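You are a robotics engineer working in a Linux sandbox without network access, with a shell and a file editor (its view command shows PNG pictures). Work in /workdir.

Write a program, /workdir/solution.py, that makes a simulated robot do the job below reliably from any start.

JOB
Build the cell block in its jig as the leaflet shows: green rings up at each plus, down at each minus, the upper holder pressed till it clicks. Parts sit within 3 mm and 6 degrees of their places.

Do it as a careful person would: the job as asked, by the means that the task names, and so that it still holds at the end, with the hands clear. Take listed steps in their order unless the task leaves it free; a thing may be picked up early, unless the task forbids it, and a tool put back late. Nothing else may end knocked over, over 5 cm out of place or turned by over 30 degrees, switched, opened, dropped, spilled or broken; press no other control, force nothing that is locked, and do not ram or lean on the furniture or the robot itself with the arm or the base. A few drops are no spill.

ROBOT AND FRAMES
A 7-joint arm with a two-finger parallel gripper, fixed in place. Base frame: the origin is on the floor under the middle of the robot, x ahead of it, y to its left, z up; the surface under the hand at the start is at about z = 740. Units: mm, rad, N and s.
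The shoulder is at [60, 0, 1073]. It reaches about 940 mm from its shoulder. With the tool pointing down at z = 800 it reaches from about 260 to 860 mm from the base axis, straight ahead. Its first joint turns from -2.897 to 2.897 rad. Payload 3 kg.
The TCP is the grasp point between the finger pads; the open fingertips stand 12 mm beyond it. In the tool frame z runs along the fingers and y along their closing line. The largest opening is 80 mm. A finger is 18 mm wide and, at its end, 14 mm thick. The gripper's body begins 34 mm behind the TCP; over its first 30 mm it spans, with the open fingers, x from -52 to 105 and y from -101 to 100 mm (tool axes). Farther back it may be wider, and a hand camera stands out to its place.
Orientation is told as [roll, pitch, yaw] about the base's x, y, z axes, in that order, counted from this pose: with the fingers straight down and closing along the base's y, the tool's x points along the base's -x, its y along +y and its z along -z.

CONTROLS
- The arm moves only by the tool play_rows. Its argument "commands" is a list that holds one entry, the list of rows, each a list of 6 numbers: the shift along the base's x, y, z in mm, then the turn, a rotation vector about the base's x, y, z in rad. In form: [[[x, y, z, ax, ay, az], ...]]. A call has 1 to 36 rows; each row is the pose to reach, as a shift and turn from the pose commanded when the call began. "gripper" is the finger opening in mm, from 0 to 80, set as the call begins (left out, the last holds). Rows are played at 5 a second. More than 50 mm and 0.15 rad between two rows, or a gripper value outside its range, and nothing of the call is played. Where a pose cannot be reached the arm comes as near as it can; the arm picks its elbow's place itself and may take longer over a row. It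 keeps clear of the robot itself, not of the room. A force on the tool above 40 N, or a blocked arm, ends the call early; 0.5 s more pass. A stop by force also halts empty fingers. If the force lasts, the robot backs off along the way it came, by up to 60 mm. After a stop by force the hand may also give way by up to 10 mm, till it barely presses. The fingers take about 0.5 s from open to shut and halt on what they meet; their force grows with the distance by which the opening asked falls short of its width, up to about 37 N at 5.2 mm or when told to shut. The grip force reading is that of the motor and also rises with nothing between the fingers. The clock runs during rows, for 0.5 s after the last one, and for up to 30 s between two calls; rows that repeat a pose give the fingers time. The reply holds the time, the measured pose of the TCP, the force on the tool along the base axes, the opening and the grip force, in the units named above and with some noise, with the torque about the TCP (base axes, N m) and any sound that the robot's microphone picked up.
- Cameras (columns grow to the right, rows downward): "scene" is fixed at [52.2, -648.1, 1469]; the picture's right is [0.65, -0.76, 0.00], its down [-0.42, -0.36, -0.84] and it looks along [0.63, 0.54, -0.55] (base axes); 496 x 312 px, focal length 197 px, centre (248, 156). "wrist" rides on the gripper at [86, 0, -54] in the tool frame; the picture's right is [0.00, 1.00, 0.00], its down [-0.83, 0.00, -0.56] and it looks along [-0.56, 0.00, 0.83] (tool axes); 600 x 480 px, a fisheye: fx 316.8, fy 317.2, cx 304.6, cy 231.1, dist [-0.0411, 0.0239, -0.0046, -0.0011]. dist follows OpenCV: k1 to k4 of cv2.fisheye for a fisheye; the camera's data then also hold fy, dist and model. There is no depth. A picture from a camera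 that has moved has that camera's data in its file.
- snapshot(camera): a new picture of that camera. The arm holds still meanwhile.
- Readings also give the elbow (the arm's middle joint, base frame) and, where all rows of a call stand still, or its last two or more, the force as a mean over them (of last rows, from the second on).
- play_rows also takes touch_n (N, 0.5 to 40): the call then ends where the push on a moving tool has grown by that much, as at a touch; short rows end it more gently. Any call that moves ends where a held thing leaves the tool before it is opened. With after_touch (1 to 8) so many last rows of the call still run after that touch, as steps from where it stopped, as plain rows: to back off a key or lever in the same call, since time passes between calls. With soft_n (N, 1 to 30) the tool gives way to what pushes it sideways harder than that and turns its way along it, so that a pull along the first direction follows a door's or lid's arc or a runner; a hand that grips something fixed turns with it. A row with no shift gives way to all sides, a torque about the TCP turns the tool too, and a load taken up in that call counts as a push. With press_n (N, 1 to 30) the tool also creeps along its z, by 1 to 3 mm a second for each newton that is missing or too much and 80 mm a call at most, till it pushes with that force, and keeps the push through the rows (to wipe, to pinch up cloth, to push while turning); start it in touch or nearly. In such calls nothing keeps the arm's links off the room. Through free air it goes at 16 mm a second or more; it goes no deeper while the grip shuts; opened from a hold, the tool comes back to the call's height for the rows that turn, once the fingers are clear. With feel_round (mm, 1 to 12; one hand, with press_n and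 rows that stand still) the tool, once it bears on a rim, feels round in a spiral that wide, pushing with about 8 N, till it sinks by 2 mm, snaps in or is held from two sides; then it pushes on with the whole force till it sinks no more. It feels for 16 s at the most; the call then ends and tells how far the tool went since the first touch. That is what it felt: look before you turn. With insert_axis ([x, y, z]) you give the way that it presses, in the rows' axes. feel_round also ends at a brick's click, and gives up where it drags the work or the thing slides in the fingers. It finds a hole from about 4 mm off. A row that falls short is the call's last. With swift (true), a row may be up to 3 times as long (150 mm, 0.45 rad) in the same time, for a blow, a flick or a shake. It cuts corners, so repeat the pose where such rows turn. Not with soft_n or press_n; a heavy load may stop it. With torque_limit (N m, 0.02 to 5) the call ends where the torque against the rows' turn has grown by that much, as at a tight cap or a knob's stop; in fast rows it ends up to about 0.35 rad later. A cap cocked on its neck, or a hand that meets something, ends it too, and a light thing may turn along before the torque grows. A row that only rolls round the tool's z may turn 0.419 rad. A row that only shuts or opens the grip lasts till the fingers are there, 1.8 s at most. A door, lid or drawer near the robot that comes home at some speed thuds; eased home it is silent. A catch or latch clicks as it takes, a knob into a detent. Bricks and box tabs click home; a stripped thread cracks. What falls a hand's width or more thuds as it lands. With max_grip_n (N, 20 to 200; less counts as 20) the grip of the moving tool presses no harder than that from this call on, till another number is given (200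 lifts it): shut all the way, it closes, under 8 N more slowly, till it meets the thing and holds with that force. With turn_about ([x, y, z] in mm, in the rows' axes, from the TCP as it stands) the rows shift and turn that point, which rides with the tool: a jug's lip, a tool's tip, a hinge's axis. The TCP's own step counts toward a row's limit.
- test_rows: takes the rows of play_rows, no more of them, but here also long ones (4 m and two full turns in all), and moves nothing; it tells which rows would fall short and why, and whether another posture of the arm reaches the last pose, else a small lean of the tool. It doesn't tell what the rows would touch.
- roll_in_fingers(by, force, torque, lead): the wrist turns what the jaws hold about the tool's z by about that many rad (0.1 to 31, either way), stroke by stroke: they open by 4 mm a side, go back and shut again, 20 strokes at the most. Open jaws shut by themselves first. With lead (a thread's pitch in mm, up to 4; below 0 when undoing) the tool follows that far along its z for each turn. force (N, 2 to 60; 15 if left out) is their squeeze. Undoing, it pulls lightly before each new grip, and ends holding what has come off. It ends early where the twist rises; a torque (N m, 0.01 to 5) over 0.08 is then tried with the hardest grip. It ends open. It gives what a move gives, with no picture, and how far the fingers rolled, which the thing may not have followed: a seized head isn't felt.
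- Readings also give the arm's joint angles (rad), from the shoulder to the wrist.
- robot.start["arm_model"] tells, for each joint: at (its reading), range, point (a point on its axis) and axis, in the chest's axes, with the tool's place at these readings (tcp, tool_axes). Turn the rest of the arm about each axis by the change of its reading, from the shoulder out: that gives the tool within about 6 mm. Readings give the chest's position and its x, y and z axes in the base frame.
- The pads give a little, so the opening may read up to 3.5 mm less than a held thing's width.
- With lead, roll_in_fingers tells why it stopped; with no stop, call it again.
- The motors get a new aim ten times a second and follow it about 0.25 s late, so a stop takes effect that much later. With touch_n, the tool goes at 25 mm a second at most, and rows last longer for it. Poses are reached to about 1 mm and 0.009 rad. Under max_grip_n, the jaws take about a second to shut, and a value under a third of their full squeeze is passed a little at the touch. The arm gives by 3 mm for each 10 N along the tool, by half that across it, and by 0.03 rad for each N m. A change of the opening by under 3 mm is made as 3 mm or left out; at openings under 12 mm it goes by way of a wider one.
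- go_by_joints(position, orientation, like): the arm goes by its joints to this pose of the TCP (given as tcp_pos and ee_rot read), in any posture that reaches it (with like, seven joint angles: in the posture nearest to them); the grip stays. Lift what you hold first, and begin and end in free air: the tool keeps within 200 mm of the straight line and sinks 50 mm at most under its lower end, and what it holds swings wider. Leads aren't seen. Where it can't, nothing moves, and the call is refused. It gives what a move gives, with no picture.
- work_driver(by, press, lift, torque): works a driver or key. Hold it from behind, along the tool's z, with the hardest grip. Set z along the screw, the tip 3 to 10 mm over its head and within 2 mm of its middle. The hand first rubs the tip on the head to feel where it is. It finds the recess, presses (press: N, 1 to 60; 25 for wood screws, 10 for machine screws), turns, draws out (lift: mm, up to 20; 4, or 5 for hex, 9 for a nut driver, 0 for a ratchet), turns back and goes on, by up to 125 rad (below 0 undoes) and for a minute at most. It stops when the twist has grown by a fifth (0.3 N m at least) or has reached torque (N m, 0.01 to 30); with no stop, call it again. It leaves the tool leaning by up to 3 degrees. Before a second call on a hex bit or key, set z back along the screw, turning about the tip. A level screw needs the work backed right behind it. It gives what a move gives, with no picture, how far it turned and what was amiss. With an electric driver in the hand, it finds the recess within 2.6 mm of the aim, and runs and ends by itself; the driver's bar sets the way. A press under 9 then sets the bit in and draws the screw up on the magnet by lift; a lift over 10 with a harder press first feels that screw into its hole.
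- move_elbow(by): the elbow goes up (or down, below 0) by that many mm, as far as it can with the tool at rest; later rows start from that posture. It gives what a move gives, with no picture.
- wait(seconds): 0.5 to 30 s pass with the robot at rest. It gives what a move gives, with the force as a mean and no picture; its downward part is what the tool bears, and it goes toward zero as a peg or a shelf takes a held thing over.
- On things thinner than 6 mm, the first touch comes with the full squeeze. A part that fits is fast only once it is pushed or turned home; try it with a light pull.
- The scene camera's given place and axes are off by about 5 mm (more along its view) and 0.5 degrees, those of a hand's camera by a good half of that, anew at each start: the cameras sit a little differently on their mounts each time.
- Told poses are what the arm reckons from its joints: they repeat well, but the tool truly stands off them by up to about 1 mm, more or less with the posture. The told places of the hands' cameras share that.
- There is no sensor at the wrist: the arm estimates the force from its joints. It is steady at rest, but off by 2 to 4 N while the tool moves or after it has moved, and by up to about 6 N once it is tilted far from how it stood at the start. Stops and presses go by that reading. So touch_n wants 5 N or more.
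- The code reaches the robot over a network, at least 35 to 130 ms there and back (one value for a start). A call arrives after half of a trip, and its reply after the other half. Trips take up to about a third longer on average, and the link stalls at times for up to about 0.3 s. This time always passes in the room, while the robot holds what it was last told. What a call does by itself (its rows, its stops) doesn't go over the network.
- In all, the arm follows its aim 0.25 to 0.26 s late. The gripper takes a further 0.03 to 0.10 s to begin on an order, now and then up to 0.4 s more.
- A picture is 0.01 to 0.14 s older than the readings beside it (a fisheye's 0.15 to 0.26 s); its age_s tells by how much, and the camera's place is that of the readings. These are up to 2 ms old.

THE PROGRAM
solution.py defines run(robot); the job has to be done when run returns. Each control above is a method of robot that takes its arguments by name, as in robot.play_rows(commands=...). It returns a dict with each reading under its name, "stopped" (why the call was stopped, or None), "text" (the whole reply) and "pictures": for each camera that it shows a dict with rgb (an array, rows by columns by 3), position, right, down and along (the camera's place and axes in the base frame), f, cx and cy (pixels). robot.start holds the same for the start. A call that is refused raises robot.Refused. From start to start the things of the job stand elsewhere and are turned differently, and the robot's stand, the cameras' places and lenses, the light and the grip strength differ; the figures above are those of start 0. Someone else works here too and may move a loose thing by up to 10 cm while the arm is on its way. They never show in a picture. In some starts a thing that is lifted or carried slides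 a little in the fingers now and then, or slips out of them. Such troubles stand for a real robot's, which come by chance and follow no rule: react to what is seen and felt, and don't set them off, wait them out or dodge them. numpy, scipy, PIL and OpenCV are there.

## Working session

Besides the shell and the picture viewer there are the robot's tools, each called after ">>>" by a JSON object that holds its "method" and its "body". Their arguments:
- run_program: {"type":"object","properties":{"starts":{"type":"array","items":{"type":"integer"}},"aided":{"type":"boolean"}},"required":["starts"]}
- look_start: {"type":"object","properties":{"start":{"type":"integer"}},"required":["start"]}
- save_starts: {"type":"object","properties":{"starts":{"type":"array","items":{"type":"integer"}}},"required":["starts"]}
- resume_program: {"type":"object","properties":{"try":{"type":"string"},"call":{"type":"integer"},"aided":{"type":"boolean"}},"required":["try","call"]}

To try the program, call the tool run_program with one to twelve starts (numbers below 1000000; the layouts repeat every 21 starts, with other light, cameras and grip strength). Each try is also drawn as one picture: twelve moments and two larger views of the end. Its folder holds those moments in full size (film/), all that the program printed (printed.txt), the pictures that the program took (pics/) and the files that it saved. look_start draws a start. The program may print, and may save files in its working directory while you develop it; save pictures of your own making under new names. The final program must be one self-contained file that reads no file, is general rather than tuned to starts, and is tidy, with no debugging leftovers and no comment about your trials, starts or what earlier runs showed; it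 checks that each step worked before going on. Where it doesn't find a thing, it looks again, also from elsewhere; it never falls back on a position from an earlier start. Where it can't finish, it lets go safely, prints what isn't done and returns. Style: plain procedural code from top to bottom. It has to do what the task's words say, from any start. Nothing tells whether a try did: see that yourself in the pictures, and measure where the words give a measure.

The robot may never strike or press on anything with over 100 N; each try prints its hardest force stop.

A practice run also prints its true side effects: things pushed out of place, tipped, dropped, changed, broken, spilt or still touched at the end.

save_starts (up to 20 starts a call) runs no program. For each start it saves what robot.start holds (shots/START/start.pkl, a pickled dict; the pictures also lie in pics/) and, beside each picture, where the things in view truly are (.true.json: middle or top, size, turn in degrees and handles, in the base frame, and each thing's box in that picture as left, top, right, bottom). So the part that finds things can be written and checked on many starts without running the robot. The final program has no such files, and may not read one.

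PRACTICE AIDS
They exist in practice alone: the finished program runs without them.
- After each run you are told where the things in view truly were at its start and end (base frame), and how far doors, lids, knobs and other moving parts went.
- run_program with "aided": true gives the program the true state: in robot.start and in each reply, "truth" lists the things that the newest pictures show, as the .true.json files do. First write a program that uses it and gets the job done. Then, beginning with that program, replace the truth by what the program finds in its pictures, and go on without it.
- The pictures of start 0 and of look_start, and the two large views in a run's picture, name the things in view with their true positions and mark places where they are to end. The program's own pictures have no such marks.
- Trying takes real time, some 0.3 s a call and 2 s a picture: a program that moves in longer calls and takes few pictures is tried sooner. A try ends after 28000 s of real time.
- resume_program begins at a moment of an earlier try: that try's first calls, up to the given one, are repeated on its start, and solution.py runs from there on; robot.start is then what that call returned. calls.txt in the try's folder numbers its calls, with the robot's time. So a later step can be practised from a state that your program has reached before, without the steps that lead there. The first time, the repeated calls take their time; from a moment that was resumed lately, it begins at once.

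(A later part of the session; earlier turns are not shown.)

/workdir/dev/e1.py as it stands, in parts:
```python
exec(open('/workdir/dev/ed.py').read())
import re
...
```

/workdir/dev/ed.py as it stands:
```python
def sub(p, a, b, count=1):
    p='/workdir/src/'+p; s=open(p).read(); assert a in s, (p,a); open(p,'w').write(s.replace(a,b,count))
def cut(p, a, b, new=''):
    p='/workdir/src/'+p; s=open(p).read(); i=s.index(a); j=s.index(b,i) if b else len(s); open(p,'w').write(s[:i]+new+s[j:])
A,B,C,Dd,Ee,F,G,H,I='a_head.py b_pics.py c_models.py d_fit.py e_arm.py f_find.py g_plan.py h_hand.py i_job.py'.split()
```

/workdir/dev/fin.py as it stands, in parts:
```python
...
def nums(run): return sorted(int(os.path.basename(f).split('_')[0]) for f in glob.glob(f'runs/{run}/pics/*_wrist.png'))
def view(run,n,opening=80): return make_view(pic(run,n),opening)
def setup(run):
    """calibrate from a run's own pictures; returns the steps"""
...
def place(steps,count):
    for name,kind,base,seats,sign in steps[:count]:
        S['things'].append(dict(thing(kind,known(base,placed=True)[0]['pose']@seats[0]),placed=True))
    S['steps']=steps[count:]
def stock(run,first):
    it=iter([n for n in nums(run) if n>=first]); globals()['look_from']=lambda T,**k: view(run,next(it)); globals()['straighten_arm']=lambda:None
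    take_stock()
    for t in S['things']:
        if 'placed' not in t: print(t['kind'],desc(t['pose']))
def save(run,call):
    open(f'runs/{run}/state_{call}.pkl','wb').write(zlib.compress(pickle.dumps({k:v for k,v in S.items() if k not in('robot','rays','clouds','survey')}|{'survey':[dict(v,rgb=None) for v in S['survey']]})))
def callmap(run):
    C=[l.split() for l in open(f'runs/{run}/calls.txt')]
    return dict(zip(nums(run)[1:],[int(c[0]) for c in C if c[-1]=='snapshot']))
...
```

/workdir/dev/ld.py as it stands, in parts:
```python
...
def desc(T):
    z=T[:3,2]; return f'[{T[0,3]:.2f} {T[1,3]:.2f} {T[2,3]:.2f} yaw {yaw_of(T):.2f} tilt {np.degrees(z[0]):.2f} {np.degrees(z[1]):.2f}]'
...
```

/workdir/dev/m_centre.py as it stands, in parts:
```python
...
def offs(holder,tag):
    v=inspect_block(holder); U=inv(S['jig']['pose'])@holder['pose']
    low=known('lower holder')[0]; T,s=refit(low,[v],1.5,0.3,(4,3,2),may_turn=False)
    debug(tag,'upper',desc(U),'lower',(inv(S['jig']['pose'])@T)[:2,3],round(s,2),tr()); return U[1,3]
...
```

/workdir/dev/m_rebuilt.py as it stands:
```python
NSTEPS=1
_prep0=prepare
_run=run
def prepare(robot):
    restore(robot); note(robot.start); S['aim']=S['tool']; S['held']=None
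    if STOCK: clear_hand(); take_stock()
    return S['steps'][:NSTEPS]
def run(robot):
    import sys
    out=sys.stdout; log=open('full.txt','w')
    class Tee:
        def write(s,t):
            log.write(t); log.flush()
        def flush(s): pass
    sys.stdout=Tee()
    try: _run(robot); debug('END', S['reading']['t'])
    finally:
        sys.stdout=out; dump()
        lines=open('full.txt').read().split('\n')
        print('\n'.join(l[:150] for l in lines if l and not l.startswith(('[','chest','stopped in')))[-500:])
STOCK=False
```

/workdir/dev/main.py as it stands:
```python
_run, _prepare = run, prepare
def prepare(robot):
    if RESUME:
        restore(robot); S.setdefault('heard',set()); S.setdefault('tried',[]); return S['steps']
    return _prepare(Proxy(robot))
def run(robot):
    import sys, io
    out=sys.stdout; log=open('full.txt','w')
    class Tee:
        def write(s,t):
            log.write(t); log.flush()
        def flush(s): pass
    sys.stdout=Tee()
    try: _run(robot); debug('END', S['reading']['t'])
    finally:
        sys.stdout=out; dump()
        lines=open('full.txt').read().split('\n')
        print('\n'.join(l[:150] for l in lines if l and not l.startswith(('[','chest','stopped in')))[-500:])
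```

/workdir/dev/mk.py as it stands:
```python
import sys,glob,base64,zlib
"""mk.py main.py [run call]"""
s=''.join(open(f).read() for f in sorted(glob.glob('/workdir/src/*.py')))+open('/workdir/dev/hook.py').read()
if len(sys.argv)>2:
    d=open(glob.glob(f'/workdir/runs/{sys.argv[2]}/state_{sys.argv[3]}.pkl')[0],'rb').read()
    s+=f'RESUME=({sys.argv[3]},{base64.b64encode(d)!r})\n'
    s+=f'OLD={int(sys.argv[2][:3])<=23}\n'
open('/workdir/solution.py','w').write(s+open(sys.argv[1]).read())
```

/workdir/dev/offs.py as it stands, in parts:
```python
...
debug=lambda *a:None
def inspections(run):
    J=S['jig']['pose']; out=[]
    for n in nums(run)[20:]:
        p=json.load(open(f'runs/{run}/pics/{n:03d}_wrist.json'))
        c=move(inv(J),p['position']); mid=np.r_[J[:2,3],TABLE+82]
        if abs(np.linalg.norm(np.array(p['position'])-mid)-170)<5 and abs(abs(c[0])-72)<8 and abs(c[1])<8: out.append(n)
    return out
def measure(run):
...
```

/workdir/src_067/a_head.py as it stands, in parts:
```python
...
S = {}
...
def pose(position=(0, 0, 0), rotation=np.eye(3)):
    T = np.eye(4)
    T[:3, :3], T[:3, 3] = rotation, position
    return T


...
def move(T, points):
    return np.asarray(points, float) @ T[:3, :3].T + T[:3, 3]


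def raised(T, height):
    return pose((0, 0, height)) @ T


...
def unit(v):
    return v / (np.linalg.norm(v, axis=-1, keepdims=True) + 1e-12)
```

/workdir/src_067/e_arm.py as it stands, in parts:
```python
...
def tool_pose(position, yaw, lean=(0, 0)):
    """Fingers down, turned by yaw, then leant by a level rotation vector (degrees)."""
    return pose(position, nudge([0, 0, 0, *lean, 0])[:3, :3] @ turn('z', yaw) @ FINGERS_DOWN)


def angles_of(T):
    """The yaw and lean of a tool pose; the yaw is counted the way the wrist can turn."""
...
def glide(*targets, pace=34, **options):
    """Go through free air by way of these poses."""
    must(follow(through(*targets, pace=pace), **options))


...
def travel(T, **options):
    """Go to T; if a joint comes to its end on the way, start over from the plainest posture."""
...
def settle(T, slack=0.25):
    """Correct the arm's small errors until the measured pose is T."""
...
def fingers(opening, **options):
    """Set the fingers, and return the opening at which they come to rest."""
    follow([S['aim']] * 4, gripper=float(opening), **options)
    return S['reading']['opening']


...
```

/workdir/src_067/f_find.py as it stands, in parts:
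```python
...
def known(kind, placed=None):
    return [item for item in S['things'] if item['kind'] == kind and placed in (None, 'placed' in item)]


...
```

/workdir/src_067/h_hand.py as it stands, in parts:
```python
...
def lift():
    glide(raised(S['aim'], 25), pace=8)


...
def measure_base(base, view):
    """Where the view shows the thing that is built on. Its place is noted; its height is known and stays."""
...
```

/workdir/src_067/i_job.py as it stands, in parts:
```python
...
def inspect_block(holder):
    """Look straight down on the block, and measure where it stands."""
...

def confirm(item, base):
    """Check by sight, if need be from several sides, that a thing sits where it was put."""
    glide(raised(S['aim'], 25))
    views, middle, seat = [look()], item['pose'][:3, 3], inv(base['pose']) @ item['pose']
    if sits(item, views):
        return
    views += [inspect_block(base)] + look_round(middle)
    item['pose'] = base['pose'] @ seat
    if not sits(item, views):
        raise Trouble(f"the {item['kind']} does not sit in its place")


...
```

>>> {"method": "resume_program", "body": {"try": "062_start115", "call": 436, "aided": true}}

```text
start 115: the program ran to its end; ended at 923 s after 49 calls; force stops 0; side effects: none; picture: runs/069_start115/film.png
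truly, at the start (base frame, mm): black lower holder middle [704.0, 246.0, 776.0], turned -2.0 degrees; green sensing board middle [699.0, 540.0, 781.0], turned -1.0 degrees; banded cell middle [655.0, -160.0, 781.0], turned 10.0 degrees; banded cell middle [609.0, -152.0, 781.0], turned -37.0 degrees; banded cell middle [647.0, -205.0, 781.0], turned 104.0 degrees; banded cell middle [602.0, -198.0, 781.0], turned 57.0 degrees; banded cell middle [768.0, -178.0, 775.0], turned -66.0 degrees; banded cell middle [572.0, 308.0, 775.0], turned -106.0 degrees; banded cell middle [617.0, -107.0, 781.0], turned -131.0 degrees; banded cell middle [720.0, 350.0, 781.0], turned -157.0 degrees; banded cell middle [711.0, 395.0, 781.0], turned 109.0 degrees; banded cell middle [591.0, 446.0, 775.0], turned 151.0 degrees; banded cell middle [666.0, 386.0, 781.0], turned 62.0 degrees; banded cell middle [702.0, 440.0, 781.0], turned 15.0 degrees; tabbed nickel plate middle [440.0, -353.0, 750.0], turned 164.0 degrees; tabbed nickel plate middle [772.0, -451.0, 750.0], turned -67.0 degrees
truly, at the end (base frame, mm): black lower holder middle [595.0, 101.0, 786.0], turned -90.0 degrees; banded cell middle [578.0, 162.0, 788.0], turned 11.0 degrees; banded cell middle [578.0, 64.0, 788.0], turned -51.0 degrees; banded cell middle [578.0, 138.0, 788.0], turned -147.0 degrees; banded cell middle [578.0, 88.0, 788.0], turned 166.0 degrees; banded cell middle [613.0, 113.0, 788.0], turned -34.0 degrees; banded cell middle [578.0, 113.0, 788.0], turned -138.0 degrees; banded cell middle [578.0, 39.0, 788.0], turned -28.0 degrees; banded cell middle [613.0, 88.0, 788.0], turned -126.0 degrees; banded cell middle [613.0, 162.0, 788.0], turned 169.0 degrees; banded cell middle [613.0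, 63.0, 788.0], turned 123.0 degrees; banded cell middle [613.0, 39.0, 788.0], turned 92.0 degrees; banded cell middle [613.0, 137.0, 788.0], turned 41.0 degrees; tabbed nickel plate middle [440.0, -353.0, 750.0], turned 164.0 degrees; tabbed nickel plate middle [772.0, -451.0, 750.0], turned -67.0 degrees; tabbed nickel plate middle [668.0, -356.0, 750.0], turned 72.0 degrees
 0.0 [('black lower', [596.0, 99.0, 786.0])]
[438 p0] hold [89.81  0.    0.  ] 71.5
[444 p0] at [ 0.03 -0.15  0.31] [1.3, -0.9, -1.2]
[445 p0] gripped 59.8 [-0.47 -0.05  0.21] [-1.4, -2.0, -0.9]
[446 p0] shift [-0.77 -0.25  0.41] [-0.85  0.06  0.  ] [ 0.   -0.11  0.32] [0.5, -1.7, -1.4]
[447 p0] shift [-0.87 -0.05  0.41] [-1.39  0.33  0.  ] [ 0.   -0.11  0.32] [1.6, -4.4, -1.1]
[448 p0] shift [-1.37  0.35  0.41] [-1.84  0.39  0.  ] [ 0.11 -0.11  0.32] [3.1, -3.0, -1.3]
[452 p1] base [-0.42 -0.65  0.9   0.    0.    0.01] 0.96
[452 p1] after 1 upper [-0.08 0.67 64.27 yaw 0.42 tilt -0.00 -0.00] lower [ 0.67 -0.13] 0.0 [('black lower', [595.0, 100.0, 786.0])]
[452 p1] hold [89.82  0.    0.  ] 71.5
[454 p1] at [0.58 0.03 0.71] [0.7, -1.4, 0.8]
[455 p1] gripped 59.8 [ 0.08  0.23 -0.39] [1.7, -0.9, 1.2]
[456 p1] shift [-1.32 -0.27  0.01] [-2.74 -0.2   0.  ] [ 0.   -0.11  0.33] [2.9, -0.1, 1.3]
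[457 p1] shift [-2.42 -0.47  0.31] [-4.09  0.1   0.  ] [0.34 0.   0.33] [4.7, -2.4, 1.6]
[458 p1] shift [-2.52 -0.47  0.41] [-4.33  0.59  0.  ] [0.34 0.   0.33] [4.6, -2.3, 1.7]
[462 p2] base [ 0.11 -0.15  1.04  0.    0.    0.25] 0.98
[462 p2] after 2 (aim -2) upper [0.28 0.53 64.24 yaw 0.67 tilt -0.00 -0.00] lower [ 0.92 -0.12] 0.0 [('black lower', [595.0, 100.0, 786.0])]
[462 p2] hold [90.07  0.    0.  ] 71.5
[467 p2] at [ 0.22 -0.26 -0.29] [0.4, -0.3, -0.4]
[468 p2] gripped 59.8 [-0.08 -0.26 -0.39] [0.1, 0.1, -0.5]
[469 p2] shift [ 0.42 -0.16 -0.29] [1.54 0.24 0.  ] [0.11 0.   0.29] [-4.0, -0.5, 0.8]
[470 p2] shift [ 0.62 -0.06 -0.29] [2.59 0.39 0.  ] [0.   0.   0.29] [-5.0, -0.7, 1.2]
[471 p2] shift [ 1.32 -0.06 -0.09] [3.43 0.43 0.  ] [0.   0.   0.29] [-5.9, -1.4, 2.0]
[475 p3] base [-0.11  0.84  1.06  0.    0.   -0.19] 0.99
[475 p3] after 3 (aim +2) upper [0.25 1.43 64.25 yaw 0.48 tilt -0.00 -0.00] lower [ 1.01 -0.05] 0.0 [('black lower', [596.0, 100.0, 786.0])]
[475 p3] hold [89.88  0.    0.  ] 71.5
[477 p3] at [ 0.19 -0.48 -0.29] [0.4, -1.4, 0.2]
[478 p3] gripped 59.8 [-0.31 -0.48 -0.39] [-2.2, -2.2, 0.8]
[479 p3] shift [-0.71 -0.38 -0.59] [-1.12  0.49  0.  ] [-0.11 -0.    0.1 ] [0.3, -4.3, 0.3]
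[480 p3] shift [-1.41  0.32 -0.29] [-1.84  0.88  0.  ] [0.   0.   0.15] [2.0, -4.2, 0.5]
[481 p3] shift [-1.41  0.32 -0.29] [-1.86  0.57  0.  ] [-0.11 -0.    0.15] [0.8, -1.9, 0.4]
[485 p4] base [-0.69 -0.97  1.16  0.    0.   -0.05] 0.98
[485 p4] after 4 (aim 0) upper [-0.48 0.55 64.17 yaw 0.43 tilt -0.00 -0.00] lower [0.96 0.04] 0.0 [('black lower', [595.0, 101.0, 786.0])]
```

```bash
cd /workdir && diff -r src src_067 && echo "src unchanged" && cat runs/069_start115/printed.txt | head -8 && cp dev/final_067.py solution.py && ls runs | tail -4
```

```text
src unchanged
[438 p0] base [ 0.14  0.29  0.84  0.    0.   -0.08] 0.99
[438 p0] before upper [0.43 1.32 64.25 yaw 0.41 tilt -0.00 -0.00] lower [ 0.76 -0.13] 0.0 [('black lower', [596.0, 99.0, 786.0])]
[438 p0] hold [89.81  0.    0.  ] 71.5
[444 p0] at [ 0.03 -0.15  0.31] [1.3, -0.9, -1.2]
[445 p0] gripped 59.8 [-0.47 -0.05  0.21] [-1.4, -2.0, -0.9]
[446 p0] shift [-0.77 -0.25  0.41] [-0.85  0.06  0.  ] [ 0.   -0.11  0.32] [0.5, -1.7, -1.4]
[447 p0] shift [-0.87 -0.05  0.41] [-1.39  0.33  0.  ] [ 0.   -0.11  0.32] [1.6, -4.4, -1.1]
[448 p0] shift [-1.37  0.35  0.41] [-1.84  0.39  0.  ] [ 0.11 -0.11  0.32] [3.1, -3.0, -1.3]
067_start134
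067_start135
068_start135
069_start115
```

```bash
cd /workdir && python - <<'EOF'
exec(open('/workdir/dev/ed.py').read())
sub(I,'''def confirm(item, base):''','''def centre_block(holder):
    """The play of the layers adds up, so slide the closed block in the jig till its top is over the middle."""
    off = (holder['pose'] - S['jig']['pose'])[:3, 3] * (1, 1, 0)
    debug('off centre', off)
    if np.linalg.norm(off) < 1:
        return
    T = tool_pose(move(holder['pose'], (0, 0, 14.5)), angles_of(S['aim'])[0])
    travel(raised(T, 30))
    settle(raised(T, 30), 0.4)
    glide(T, pace=5, touch_n=12)
    fingers(0, max_grip_n=20)
    # The arm gives by about 2 mm before the block follows.
    glide(pose(-off - 2 * unit(off)) @ T, pace=1)
    debug('slid', (S['tool'] - T)[:3, 3], S['reading']['contact_force'])
    glide(pose(-off) @ T)
    fingers(80)
    lift()
    inspect_block(holder)
    debug('centred', (holder['pose'] - S['jig']['pose'])[:2, 3])


def confirm(item, base):''')
sub(I,'''        inspect_block(base)
    for _ in range(2):''','''        inspect_block(base)
    if kind == 'plate' and not known(kind, placed=True):
        centre_block(base)
    for _ in range(2):''')
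EOF
cat > dev/t200.py <<'EOF'
import sys
exec(open('/workdir/dev/fin.py').read())
exec(open('/workdir/dev/offs.py').read().split('def measure(run)')[0].split("debug=lambda *a:None")[1])
run=sys.argv[1]; steps=setup(run); N=inspections(run); M=callmap(run); print([(n,M[n]) for n in N])
place(steps,15)
n=N[-3]; up=known('upper holder')[0]; v=view(run,n); S['held']=None
measure_base(up,v); print(desc(up['pose']))
stock(run,nums(run)[6]) if False else None
S['survey']=[]
prev=max(k for k in nums(run) if k<n); print('resume at call',M[prev])
# the loose things as first surveyed
keep=list(S['things']); S['things']=[S['jig']]; stock(run,nums(run)[6])
S['things']=keep+[t for t in S['things'] if t['kind'] in('plate','caddy','stand','leaflet')]
save(run,M[prev])
EOF
python dev/t200.py 067_start135 2>&1 | grep -v "^banded\|^cell" | tail -16
```

```text
marks [1. 0. 1. 0. 1. 0.]
[(414, 371), (438, 394), (468, 423), (492, 446)]
base [-0.57  2.53  0.88  0.    0.    0.05] 0.97
[598.04 101.23 812.56 yaw -89.97 tilt -0.00 0.00]
resume at call 392
leaflet [895.09 112.72 740.00 yaw -99.00 tilt 28.30 -4.48]
caddy [613.14 394.43 739.67 yaw 82.32 tilt 0.00 0.00]
caddy [690.12 -212.39 740.25 yaw 83.93 tilt 0.00 0.00]
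upper holder [758.18 7.09 739.79 yaw 0.45 tilt 0.00 0.00]
lower holder [732.00 199.96 739.46 yaw 103.27 tilt 0.00 0.00]
plate [580.13 -259.13 740.38 yaw 15.04 tilt 0.00 0.00]
plate [526.71 -129.87 740.91 yaw 44.92 tilt 0.00 0.00]
plate [713.74 -334.78 740.01 yaw 100.95 tilt 0.00 0.00]
board [739.09 525.38 747.21 yaw 20.59 tilt 0.00 0.00]
stand [739.09 525.38 739.71 yaw 20.59 tilt 0.00 0.00]
```

```bash
cd /workdir && sed 's/^NSTEPS=1/NSTEPS=3/' dev/m_rebuilt.py > dev/m_rebuilt3.py && python dev/mk.py dev/m_rebuilt3.py 067_start135 392
```

```text
(no output)
```

>>> {"method": "resume_program", "body": {"try": "067_start135", "call": 392}}

```text
start 135: the program ran to its end; ended at 904 s after 92 calls; force stops 0; side effects: none; picture: runs/070_start135/film.png
truly, at the start (base frame, mm): black lower holder middle [732.0, 199.0, 776.0], turned -77.0 degrees; green sensing board middle [739.0, 525.0, 781.0], turned 21.0 degrees; banded cell middle [870.0, -182.0, 775.0], turned -3.0 degrees; banded cell middle [667.0, -211.0, 781.0], turned -33.0 degrees; banded cell middle [708.0, -262.0, 781.0], turned 108.0 degrees; banded cell middle [662.0, -257.0, 781.0], turned 61.0 degrees; banded cell middle [810.0, -81.0, 775.0], turned 173.0 degrees; banded cell middle [703.0, 340.0, 775.0], turned -9.0 degrees; banded cell middle [672.0, -165.0, 781.0], turned -127.0 degrees; banded cell middle [630.0, 345.0, 781.0], turned -176.0 degrees; banded cell middle [794.0, 336.0, 775.0], turned -98.0 degrees; banded cell middle [597.0, 443.0, 781.0], turned -51.0 degrees; banded cell middle [591.0, 397.0, 781.0], turned 43.0 degrees; banded cell middle [643.0, 437.0, 781.0], turned -4.0 degrees; tabbed nickel plate middle [526.0, -131.0, 750.0],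 turned -135.0 degrees; tabbed nickel plate middle [580.0, -260.0, 750.0], turned 15.0 degrees
truly, at the end (base frame, mm): black lower holder middle [594.0, 99.0, 786.0], turned -90.0 degrees; banded cell middle [577.0, 63.0, 788.0], turned -49.0 degrees; banded cell middle [577.0, 87.0, 788.0], turned 124.0 degrees; banded cell middle [577.0, 38.0, 788.0], turned -22.0 degrees; banded cell middle [613.0, 38.0, 788.0], turned -156.0 degrees; banded cell middle [577.0, 136.0, 788.0], turned 100.0 degrees; tabbed nickel plate middle [597.0, 51.0, 835.0], turned -90.0 degrees; tabbed nickel plate middle [596.0, 100.0, 835.0], turned 90.0 degrees; tabbed nickel plate middle [596.0, 149.0, 835.0], turned 90.0 degrees; blue upper holder middle [596.0, 99.0, 821.0], turned -90.0 degrees; yellow cell caddy middle [690.0, -213.0, 752.0], turned -96.0 degrees; leaflet middle [990.0, 93.0, 873.0], turned -100.0 degrees; yellow cell caddy middle [613.0, 394.0, 752.0], turned -98.0 degrees
The cell block is built.
```

```bash
cd /workdir && cut -c1-140 runs/070_start135/full.txt | head -70
```

```text
[392 p-1] CHECKPOINT 
[392 p-1] STEP nickel plate 1
[394 p0] base [ 0.36  0.05  0.9   0.   -0.   -0.02] 0.96
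[394 p0] off centre [2.23 0.84 0.  ]
[401 p0] >> None {'heard': 'pop'} [598.0, 100.5, 827.1]
[402 p0] >> None {'heard': 'snap'} [595.2, 99.6, 827.0]
[402 p0] slid [-2.89 -1.27 -0.06] [4.1, 1.9, 0.2]
[407 p1] base [ 0.4  -1.32  0.85 -0.   -0.    0.  ] 0.95
[407 p1] centred [ 1.02 -0.15]
[407 p1] PART plate [ 713.74 -334.78  740.01] [-79.05   0.     0.  ] [ 0. -0. 15.]
[410 p2] locate plate [ 0.34 -0.94  0.99] 0.92
[412 p3] locate plate [ 0.12 -0.59 -0.53] 0.96
[412 p3] locate plate [-0.1   0.51  0.58] 0.94
[415 p3] pick plate [-0.07 -0.21  0.25 -0.11 -0.    0.11] width 0.7 39.7
[419 p4] grip [ 0.53 -0.07  0.92 -0.15 -0.32  0.06] [0.78, 0.94, 0.88, 0.88, 0.88, -0.12, -0.12, 0.88, 0.88, 0.88, 0.88]
[419 p4] base [ 0.    0.2   1.42  0.    0.   -0.01] 0.88
[424 p4] settled [-0.13  0.18  0.15  0.02  0.08 -0.12] [-0.2, 0.1, 0.9]
[425 p4] down [-0.03 -0.02  0.65  0.02 -0.03 -0.12] [-1.5, 1.1, 2.0]
[429 p5] placed [0.06 1.06 1.11] [-0.    0.    0.01] 0.92
[429 p5] CHECKPOINT 
[429 p5] STEP nickel plate 2
[431 p6] base [ 0.19 -0.16  1.01 -0.    0.    0.07] 0.95
[431 p6] PART plate [ 580.13 -259.13  740.38] [15.04  0.    0.  ] [-0.  0. 15.]
[433 p7] locate plate [ 1.33 -0.61  0.26] 0.92
[435 p8] locate plate [ 0.27 -0.08 -0.51] 0.96
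[435 p8] locate plate [-0.2   0.02  0.25] 0.94
[442 p8] pick plate [-0.26 -0.07  0.28  0.17 -0.11 -0.18] width 0.7 39.8
[445 p9] grip [ 1.42  0.03  0.    0.01 -0.29 -0.07] [1.0, 0.94, 0.88, 0.88, -0.12, -0.12, -0.12, 0.88, 0.88, 0.88, 0.36]
[445 p9] base [-0.21  0.08  0.92 -0.    0.    0.05] 0.85
[451 p9] settled [-0.14  0.17 -0.21 -0.11  0.29  0.03] [-1.4, 0.2, -0.9]
[452 p9] down [ 0.06  0.07 -0.11 -0.05  0.11  0.03] [-1.8, 0.0, 2.6]
[456 p10] placed [0.4  0.67 1.39] [ 0.   -0.   -0.08] 0.92
[456 p10] CHECKPOINT 
[456 p10] STEP nickel plate 3
[458 p11] base [ 0.11 -0.01  0.91 -0.    0.   -0.09] 0.97
[458 p11] PART plate [ 526.71 -129.87  740.91] [44.92  0.    0.  ] [-0.  0. 15.]
[460 p12] locate plate [ 1.14 -0.13  0.06] 0.88
[462 p13] locate plate [ 0.11  0.08 -0.71] 0.94
[462 p13] locate plate [-0.07 -0.05  0.14] 0.92
[467 p13] pick plate [-0.04  0.33 -0.81  0.23 -0.29  0.24] width 0.7 40.0
[470 p14] grip [ 1.59  0.02  0.    0.01 -0.15 -0.05] [1.0, 0.85, 0.79, 0.82, -0.12, -0.12, -0.12, 0.88, 0.79, 0.84, 0.36]
[470 p14] base [-0.   -0.    1.1  -0.   -0.   -0.03] 0.84
[476 p14] settled [ 0.01 -0.41 -0.23  0.01 -0.03 -0.06] [-1.8, 0.6, -0.7]
[477 p14] down [ 0.41 -0.21  0.47  0.01 -0.03 -0.06] [-2.2, 0.7, 1.6]
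[481 p15] placed [0.69 0.73 1.19] [ 0.    0.   -0.04] 0.94
The cell block is built.
[484 p15] END 903.6
```

```bash
cd /workdir && grep -ho "'heard': '[a-z, ]*'" runs/*/full.txt runs/*/printed.txt | sort | uniq -c; grep -l "pop" runs/*/full.txt runs/*/printed.txt; for f in $(grep -l "'pop" runs/*/full.txt); do echo "== $f"; grep -B4 -A5 "'pop" $f | cut -c1-130 | head -30; done; sed -n 393,408p runs/070_start135/calls.txt; head -12 runs/070_start135/calls.txt
```

```text
      7 'heard': 'pop'
     85 'heard': 'snap'
    167 'heard': 'thud'
     23 'heard': 'thud, thud'
runs/020_start16/full.txt
runs/023_start14/full.txt
runs/031_start47/full.txt
runs/032_start63/full.txt
runs/070_start135/full.txt
runs/020_start16/printed.txt
== runs/020_start16/full.txt
[470 p92] pick plate [0.05 0.71 0.71 0.29 0.23 0.05] width 0.9 40.1
[473 p93] grip [-0.28  1.02  0.21  0.04 -0.1  -0.14] [0.95, 0.89, 0.83, 0.83, -0.12, -0.12, -0.12, 0.88, 0.88, 0.83, 0.83]
[473 p93] base [-0.06 -0.15  1.49  0.    0.    0.07] 0.96
[479 p93] settled [ 0.29 -0.69 -0.11 -0.25  0.07  0.18] [-1.1, 0.7, 1.9]
[480 p93] >> None {'heard': 'pop'} 
[480 p93] down [ 0.49 -0.39 -0.5   0.04 -0.22  0.12] [-3.4, -1.1, 4.9]
[481 p93] >> None {'heard': 'snap'} 
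[484 p94] placed [0.4  0.59 0.62] [ 0.    0.   -0.18] 0.92
[484 p94] CHECKPOINT 
[484 p94] STEP nickel plate 3
== runs/023_start14/full.txt
[485 p109] pick plate [-0.18 -0.19 -0.06 -0.11  0.   -0.  ] width 0.7 40.0
[488 p110] grip [-0.13  1.17  0.22  0.06 -0.05 -0.23] [1.0, 0.94, 0.88, 0.88, -0.12, -0.12, -0.12, 0.88, 0.83, 0.88, 0.88]
[488 p110] base [-0.07  0.02  1.78  0.    0.    0.19] 0.9
[490 p110] settled [ 0.18 -0.16  0.25 -0.11 -0.05  0.13] [-0.7, -0.2, 1.8]
[491 p110] >> None {'heard': 'pop'} [598.1, 151.1, 842.3]
[491 p110] down [-0.51 -0.06 -0.95 -0.05 -0.05  0.13] [-1.8, -0.3, 5.0]
[492 p110] >> None {'heard': 'snap'} [598.2, 151.2, 840.1]
[495 p111] placed [-0.93  1.2   0.4 ] [ 0.   0.  -0.3] 0.96
[495 p111] CHECKPOINT 
[495 p111] STEP nickel plate 3
== runs/031_start47/full.txt
[597 p137] pick plate [-0.48 -0.52 -0.12  0.11  0.23 -0.05] width 0.8 40.6
[600 p138] grip [ 0.07 -0.04 -0.35 -0.11 -2.54  0.08] [0.86, 0.94, 0.88, 0.88, -0.12, -0.12, -0.12, 0.88, 0.88, 0.88, 0.83]
[600 p138] base [ 0.    0.    1.2   0.    0.   -0.18] 1.0
[606 p138] settled [-0.12 -0.28  0.14 -0.22  0.15  0.1 ] [1.6, 0.3, 1.6]
[607 p138] >> None {'heard': 'pop'} [648.8, 201.3, 841.8]
[607 p138] down [-0.48 -0.18 -0.88  0.01 -0.08  0.1 ] [-3.3, -0.6, 4.9]
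[608 p138] >> None {'heard': 'snap'} [648.7, 201.3, 841.9]
[611 p139] placed [0.82 0.51 1.87] [ 0.    0.   -0.36] 0.9
[611 p139] CHECKPOINT 
[611 p139] STEP nickel plate 2
== runs/032_start63/full.txt
[794 p179] placed [1.31 0.09 1.42] [ 0.    0.   -0.02] 0.96
[794 p179] CHECKPOINT 
[794 p179] STEP nickel plate 1
[796 p180] base [0.11 0.08 1.45 0.   0.   0.06] 0.98
[799 p180] >> None {'heard': 'pop'} [598.6, 149.5, 827.6]
[800 p180] >> None {'heard': 'snap'} [597.3, 149.8, 827.3]
[800 p180] centre [-2.11  0.93 -0.  ] [-1.39  0.6  -0.26] [3.2, -1.2, 0.9] 59.5
[804 p181] base [ 0.65  1.59  1.4   0.    0.   -0.  ] 0.98
[804 p181] centred [-1.75  0.49]
[804 p181] PART plate [ 604.35 -401.57  739.98] [81.17  0.    0.  ] [-0.  0. 15.]
--
[953 p212] down [ 0.21 -0.06 -4.1   0.03  0.05 -0.54] [-0.6, 0.4, 1.2]
[955 p213] grip [-0.04 -0.04  0.02 -0.09 -0.02  0.03] [1.0, 0.94, 0.88, 0.88, -0.12, -0.12, -0.12, 0.88, 0.88, 0.88, 0.88]
[955 p213] base [0.31 0.1  0.47 0.   0.   0.12] 0.96
[961 p213] settled [ 0.27  0.51 -0.73  0.36  0.26  0.17] [1.2, -0.1, -0.6]
[962 p213] >> None {'heard': 'pop'} [599.0, 100.4, 842.3]
[962 p213] down [ 0.37  0.4  -2.53  0.48  0.03  0.12] [-1.9, -0.6, 2.6]
[963 p213] >> None {'heard': 'snap'} [599.1, 100.4, 870.3]
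[964 p214] grip [ 0.02  0.04 -0.01 -0.01 -0.   -0.07] [1.0, 0.94, 0.88, 0.88, -0.12, -0.12, -0.12, 0.88, 0.88, 0.88, 0.88]
[964 p214] base [-0.28 -0.46  0.53  0.    0.   -0.15] 0.96
[968 p214] settled [ 0.05  0.16 -0.39 -0.1   0.03  0.01] [-0.2, -0.3, 0.7]
== runs/070_start135/full.txt
[392 p-1] CHECKPOINT 
[392 p-1] STEP nickel plate 1
[394 p0] base [ 0.36  0.05  0.9   0.   -0.   -0.02] 0.96
[394 p0] off centre [2.23 0.84 0.  ]
[401 p0] >> None {'heard': 'pop'} [598.0, 100.5, 827.1]
[402 p0] >> None {'heard': 'snap'} [595.2, 99.6, 827.0]
[402 p0] slid [-2.89 -1.27 -0.06] [4.1, 1.9, 0.2]
[407 p1] base [ 0.4  -1.32  0.85 -0.   -0.    0.  ] 0.95
[407 p1] centred [ 1.02 -0.15]
[407 p1] PART plate [ 713.74 -334.78  740.01] [-79.05   0.     0.  ] [ 0. -0. 15.]
393 757.1 s play_rows
394 757.1 s snapshot
395 759.6 s play_rows
396 760.8 s play_rows
397 761.9 s play_rows
398 763.1 s play_rows
399 764.2 s play_rows
400 766.6 s play_rows
401 769.0 s play_rows
402 770.9 s play_rows
403 772.1 s play_rows
404 773.6 s play_rows
405 775.4 s play_rows
406 777.6 s play_rows
407 777.6 s snapshot
408 786.3 s play_rows
1 15.9 s play_rows
2 16.0 s snapshot
3 20.6 s play_rows
4 20.6 s snapshot
5 22.6 s play_rows
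6 22.7 s snapshot
7 27.4 s play_rows
8 27.5 s snapshot
9 32.1 s play_rows
10 32.1 s snapshot
11 38.1 s play_rows
12 38.2 s snapshot
```

```bash
cd /workdir && cat > dev/press_stats.py <<'EOF'
import re,glob,sys,numpy as np
np.set_printoptions(precision=1,suppress=True,linewidth=200,floatmode='fixed')
num=lambda s:np.array([float(x) for x in re.findall(r'-?\d+\.?\d*',s)])
for b in sys.argv[1:]:
  for f in sorted(glob.glob(f'runs/{b}_start*/full.txt')):
    L=open(f).read().split('\n'); k=[i for i,l in enumerate(L) if '] resting' in l]
    if not k:
        print(f[5:-9],'no press'); continue
    k=k[-1]; rest=num(L[k].split('resting')[1])[:3]; P=[];pl=None
    for l in L[k+1:]:
        if '] press' in l: P.append(num(l.split('press')[1]))
        if '] placed' in l: pl=num(l.split('placed')[1])[:3]; break
    if not P or pl is None: continue
    P=np.array(P)
    print(f[5:-9].ljust(13),'rest',rest[:2],'end',pl[:2],'F %4.1f'%P[:,6].max(),'x',P[:,1],'y',P[:,2])
EOF
python dev/press_stats.py 045 060 062
```

```text
045_start75 no press
045_start76   rest [0.4 0.4] end [ 0.4 -0.2] F 17.2 x [0.5 0.6 0.6 0.9 0.8 0.3] y [0.5 0.5 0.5 0.2 0.2 0.3]
045_start77   rest [ 1.1 -0.3] end [0.7 0.1] F 14.0 x [0.9 0.9 0.9 1.0 0.5] y [-0.3 -0.3 -0.3 -0.2 -0.1]
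045_start78   rest [ 0.5 -0.1] end [ 0.4 -0.1] F 20.6 x [0.5 0.6 0.6 0.7 0.8 0.5] y [-0.4 -0.4 -0.3 -0.3 -0.3 -0.0]
045_start79   rest [ 1.7 -0.1] end [ 1.4 -0.0] F  9.2 x [1.7 1.7 1.6 1.5 0.7] y [-0.2 -0.2 -0.2 -0.2  0.1]
045_start80   rest [1.2 0.8] end [-0.1  0.2] F 12.8 x [1.5 1.4 1.2 0.9 0.0] y [1.2 1.2 1.1 1.0 0.6]
045_start81   rest [0.1 0.3] end [ 1.7 -0.1] F 15.5 x [-0.6 -0.4 -0.2  0.4  0.8] y [0.8 0.8 0.8 0.7 0.7]
045_start82   rest [ 0.4 -0.2] end [-0.2  0.1] F 20.1 x [1.1 1.0 0.9 0.9 0.8 0.1] y [0.3 0.3 0.3 0.2 0.3 0.3]
045_start84   rest [ 0.5 -0.2] end [0.1 0.2] F 20.1 x [0.8 0.8 0.7 0.9 0.6 0.3] y [ 0.1  0.1  0.1 -0.2 -0.1  0.1]
045_start85   rest [1.1 2.2] end [ 0.2 -0.8] F 15.2 x [ 1.4  1.2  1.1  1.1 -0.2] y [ 2.6  2.5  2.3  2.0 -0.0]
045_start86   rest [0.6 0.5] end [-0.1  0.6] F 21.6 x [ 1.0  1.0  1.0  0.9  0.7  0.6 -0.0] y [0.4 0.3 0.4 0.3 0.3 0.3 0.1]
045_start87   rest [ 1.2 -0.4] end [ 0.5 -0.2] F 19.5 x [1.5 1.3 1.2 1.1 0.8 0.4] y [-1.2 -1.1 -1.1 -0.9 -0.9 -0.8]
060_start88   rest [0.3 0.4] end [0.2 0.4] F 14.1 x [0.6 0.6 0.5 0.2 0.3] y [0.6 0.6 0.6 0.6 0.6]
060_start89   rest [ 1.0 -0.2] end [0.2 0.0] F 20.2 x [1.3 1.1 1.1 1.1 0.6 0.5 0.2] y [-0.2 -0.2 -0.2 -0.2 -0.4 -0.4 -0.4]
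060_start90   rest [ 0.1 -0.0] end [1.2 0.1] F 17.9 x [-0.2 -0.0  0.2  0.5  0.9  1.0] y [0.1 0.2 0.2 0.3 0.0 0.3]
060_start91   rest [ 0.4 -0.0] end [-0.3  0.1] F 12.6 x [0.7 0.7 0.8 0.5] y [-0.1 -0.1  0.0  0.1]
060_start92   rest [0.7 0.4] end [0.0 0.6] F 21.9 x [ 0.8  1.0  1.1  1.1  1.1  0.9 -0.2] y [0.5 0.4 0.3 0.3 0.5 0.5 0.5]
060_start93   rest [ 0.5 -0.3] end [ 0.2 -0.0] F 11.6 x [0.8 0.9 0.8 0.7 0.2] y [-0.1 -0.1 -0.1  0.1 -0.0]
060_start94   rest [-0.2  0.2] end [0.4 0.3] F 21.1 x [-0.0  0.2  0.3  0.5  0.6  0.2] y [0.1 0.1 0.1 0.0 0.2 0.0]
060_start95   rest [1.4 0.4] end [0.0 0.1] F 20.2 x [1.5 1.5 1.3 1.2 1.0 0.8 0.1] y [0.9 0.8 0.8 0.8 0.8 0.9 0.9]
060_start96   rest [ 1.3 -0.1] end [0.2 0.0] F 14.4 x [1.6 1.5 1.3 1.3 0.1] y [0.0 0.0 0.0 0.0 0.0]
060_start97 no press
060_start98   rest [0.8 1.3] end [ 0.1 -0.0] F 16.8 x [1.2 1.1 0.9 0.8 0.5 0.1] y [1.4 1.4 1.3 1.4 1.4 1.1]
060_start99 no press
062_start105  rest [ 0.4 -0.2] end [0.5 0.1] F 14.8 x [0.5 0.4 0.4 0.7 0.4] y [-0.1 -0.1 -0.1 -0.4 -0.3]
062_start106  rest [0.2 0.1] end [0.8 0.8] F 18.9 x [-0.1  0.0  0.2  0.2  0.4  0.5] y [-0.3 -0.3 -0.3 -0.2 -0.1  0.2]
062_start107  rest [-0.6  0.2] end [0.8 0.4] F 12.2 x [-0.4 -0.2  0.1  0.9] y [-0.0  0.1 -0.0  0.2]
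062_start108  rest [ 0.7 -0.0] end [-0.3  0.0] F 20.0 x [ 1.4  1.2  1.1  1.1  0.8  0.6 -0.1] y [ 0.1  0.1  0.1 -0.1 -0.0 -0.2 -0.2]
062_start109  rest [0.7 0.5] end [-0.2  0.5] F 18.9 x [1.1 1.1 1.1 0.9 0.8 0.1] y [0.5 0.5 0.5 0.3 0.5 0.6]
062_start110  rest [-0.1  2.7] end [-0.0 -0.6] F 16.0 x [0.5 0.6 0.5 0.4 0.4 0.1] y [2.9 2.8 2.7 2.0 1.5 0.4]
062_start111  rest [-0.0  0.6] end [-0.1  0.3] F 19.6 x [0.5 0.7 0.6 0.5 0.5 0.4] y [0.8 0.7 0.7 0.7 0.7 0.5]
062_start112  rest [0.6 2.1] end [0.3 0.5] F 13.0 x [1.0 0.8 1.0 0.4] y [2.5 2.4 2.4 1.7]
062_start113  rest [ 1.1 -1.0] end [-0.2  1.9] F 18.9 x [1.3 1.2 0.9 0.8 0.8 0.3] y [-0.8 -0.8 -0.8 -0.9 -0.8 -0.8]
062_start114  rest [0.2 0.6] end [ 1.0 -0.1] F 19.0 x [0.1 0.2 0.3 0.7 0.7] y [0.4 0.4 0.3 0.4 0.3]
062_start115  rest [1.2 0.3] end [1.2 0.5] F 11.3 x [1.4 1.4 1.3 1.2 0.8] y [0.4 0.3 0.3 0.3 0.2]
062_start116  rest [0.5 0.3] end [0.9 0.5] F 17.1 x [0.5 0.6 0.6 0.5 0.6] y [0.2 0.2 0.3 0.1 0.1]
```

```bash
cd /workdir && cat > dev/press_fit.py <<'EOF'
import re,glob,sys,numpy as np
np.set_printoptions(precision=2,suppress=True,linewidth=200)
num=lambda s:np.array([float(x) for x in re.findall(r'-?\d+\.?\d*',s)])
R=[]
for b in sys.argv[1:]:
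  for f in sorted(glob.glob(f'runs/{b}_start*/full.txt')):
    L=open(f).read().split('\n'); k=[i for i,l in enumerate(L) if '] resting' in l]
    if not k: continue
    k=k[-1]; r=num(L[k].split('resting')[1]); P=[];pl=None
    for l in L[k+1:]:
        if '] press' in l: P.append(num(l.split('press')[1]))
        if '] placed' in l: pl=num(l.split('placed')[1])[:3]; break
    if len(P)<2 or pl is None or r[3]<0.75 or len(P[0])!=7: continue
    P=np.array(P); on=P[:-1,6]>3.5
    acc=0.7*(P[:-1,1:3]*on[:,None]).sum(0)
    R.append(np.r_[r[:2],acc,P[-2,3]-P[-1,0],pl[:2],P[0,1:3],P[-1,1:3],P[-2,4:6]-P[0,4:6],P[-2,6]])
R=np.array(R); print(len(R))
for ax in (0,1):
    for name,y in (('end',R[:,5+ax]),('tool after',R[:,9+ax]),('end-tool',R[:,5+ax]-R[:,9+ax])):
        A=np.c_[R[:,ax],R[:,7+ax]-R[:,ax],R[:,2+ax],R[:,4],np.ones(len(R))]
        c=np.linalg.lstsq(A,y,rcond=None)[0]
        print('xy'[ax],name,'rest,toolerr,acc,depth,1:',c,'res',(y-A@c).std().round(2),'raw',y.mean().round(2),y.std().round(2))
print('rest',R[:,:2].mean(0),R[:,:2].std(0),'depth',R[:,4].mean(),R[:,4].min(),R[:,4].max(),'F',R[:,-1].min(),R[:,-1].max())
EOF
python dev/press_fit.py 037 045 060 062; grep -n "0.7, 0.7" src_037/i_job.py src_045/i_job.py src_031/i_job.py
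```

```text
34
x end rest,toolerr,acc,depth,1: [ 0.55 -0.9  -0.28  0.    0.88] res 0.25 raw 0.36 0.5
x tool after rest,toolerr,acc,depth,1: [ 0.24 -0.17 -0.2  -0.01  0.8 ] res 0.2 raw 0.32 0.3
x end-tool rest,toolerr,acc,depth,1: [ 0.31 -0.73 -0.08  0.01  0.08] res 0.21 raw 0.04 0.33
y end rest,toolerr,acc,depth,1: [-0.11 -0.1  -0.03 -0.    0.21] res 0.34 raw 0.1 0.37
y tool after rest,toolerr,acc,depth,1: [-0.15  0.18  0.15 -0.04  0.48] res 0.32 raw 0.26 0.45
y end-tool rest,toolerr,acc,depth,1: [ 0.04 -0.28 -0.18  0.03 -0.28] res 0.28 raw -0.16 0.54
rest [0.62 0.4 ] [0.51 0.73] depth 10.437058823529414 7.140000000000001 13.51 F 8.7 21.9
src_037/i_job.py:89:            T = pose((middle - S['tool'])[:3, 3] * (0.7, 0.7, 0)) @ T
src_045/i_job.py:93:            T = pose((middle - S['tool'])[:3, 3] * (0.7, 0.7, 0)) @ T
src_031/i_job.py:86:            T = pose((middle - S['tool'])[:3, 3] * (0.7, 0.7, 0)) @ T
```

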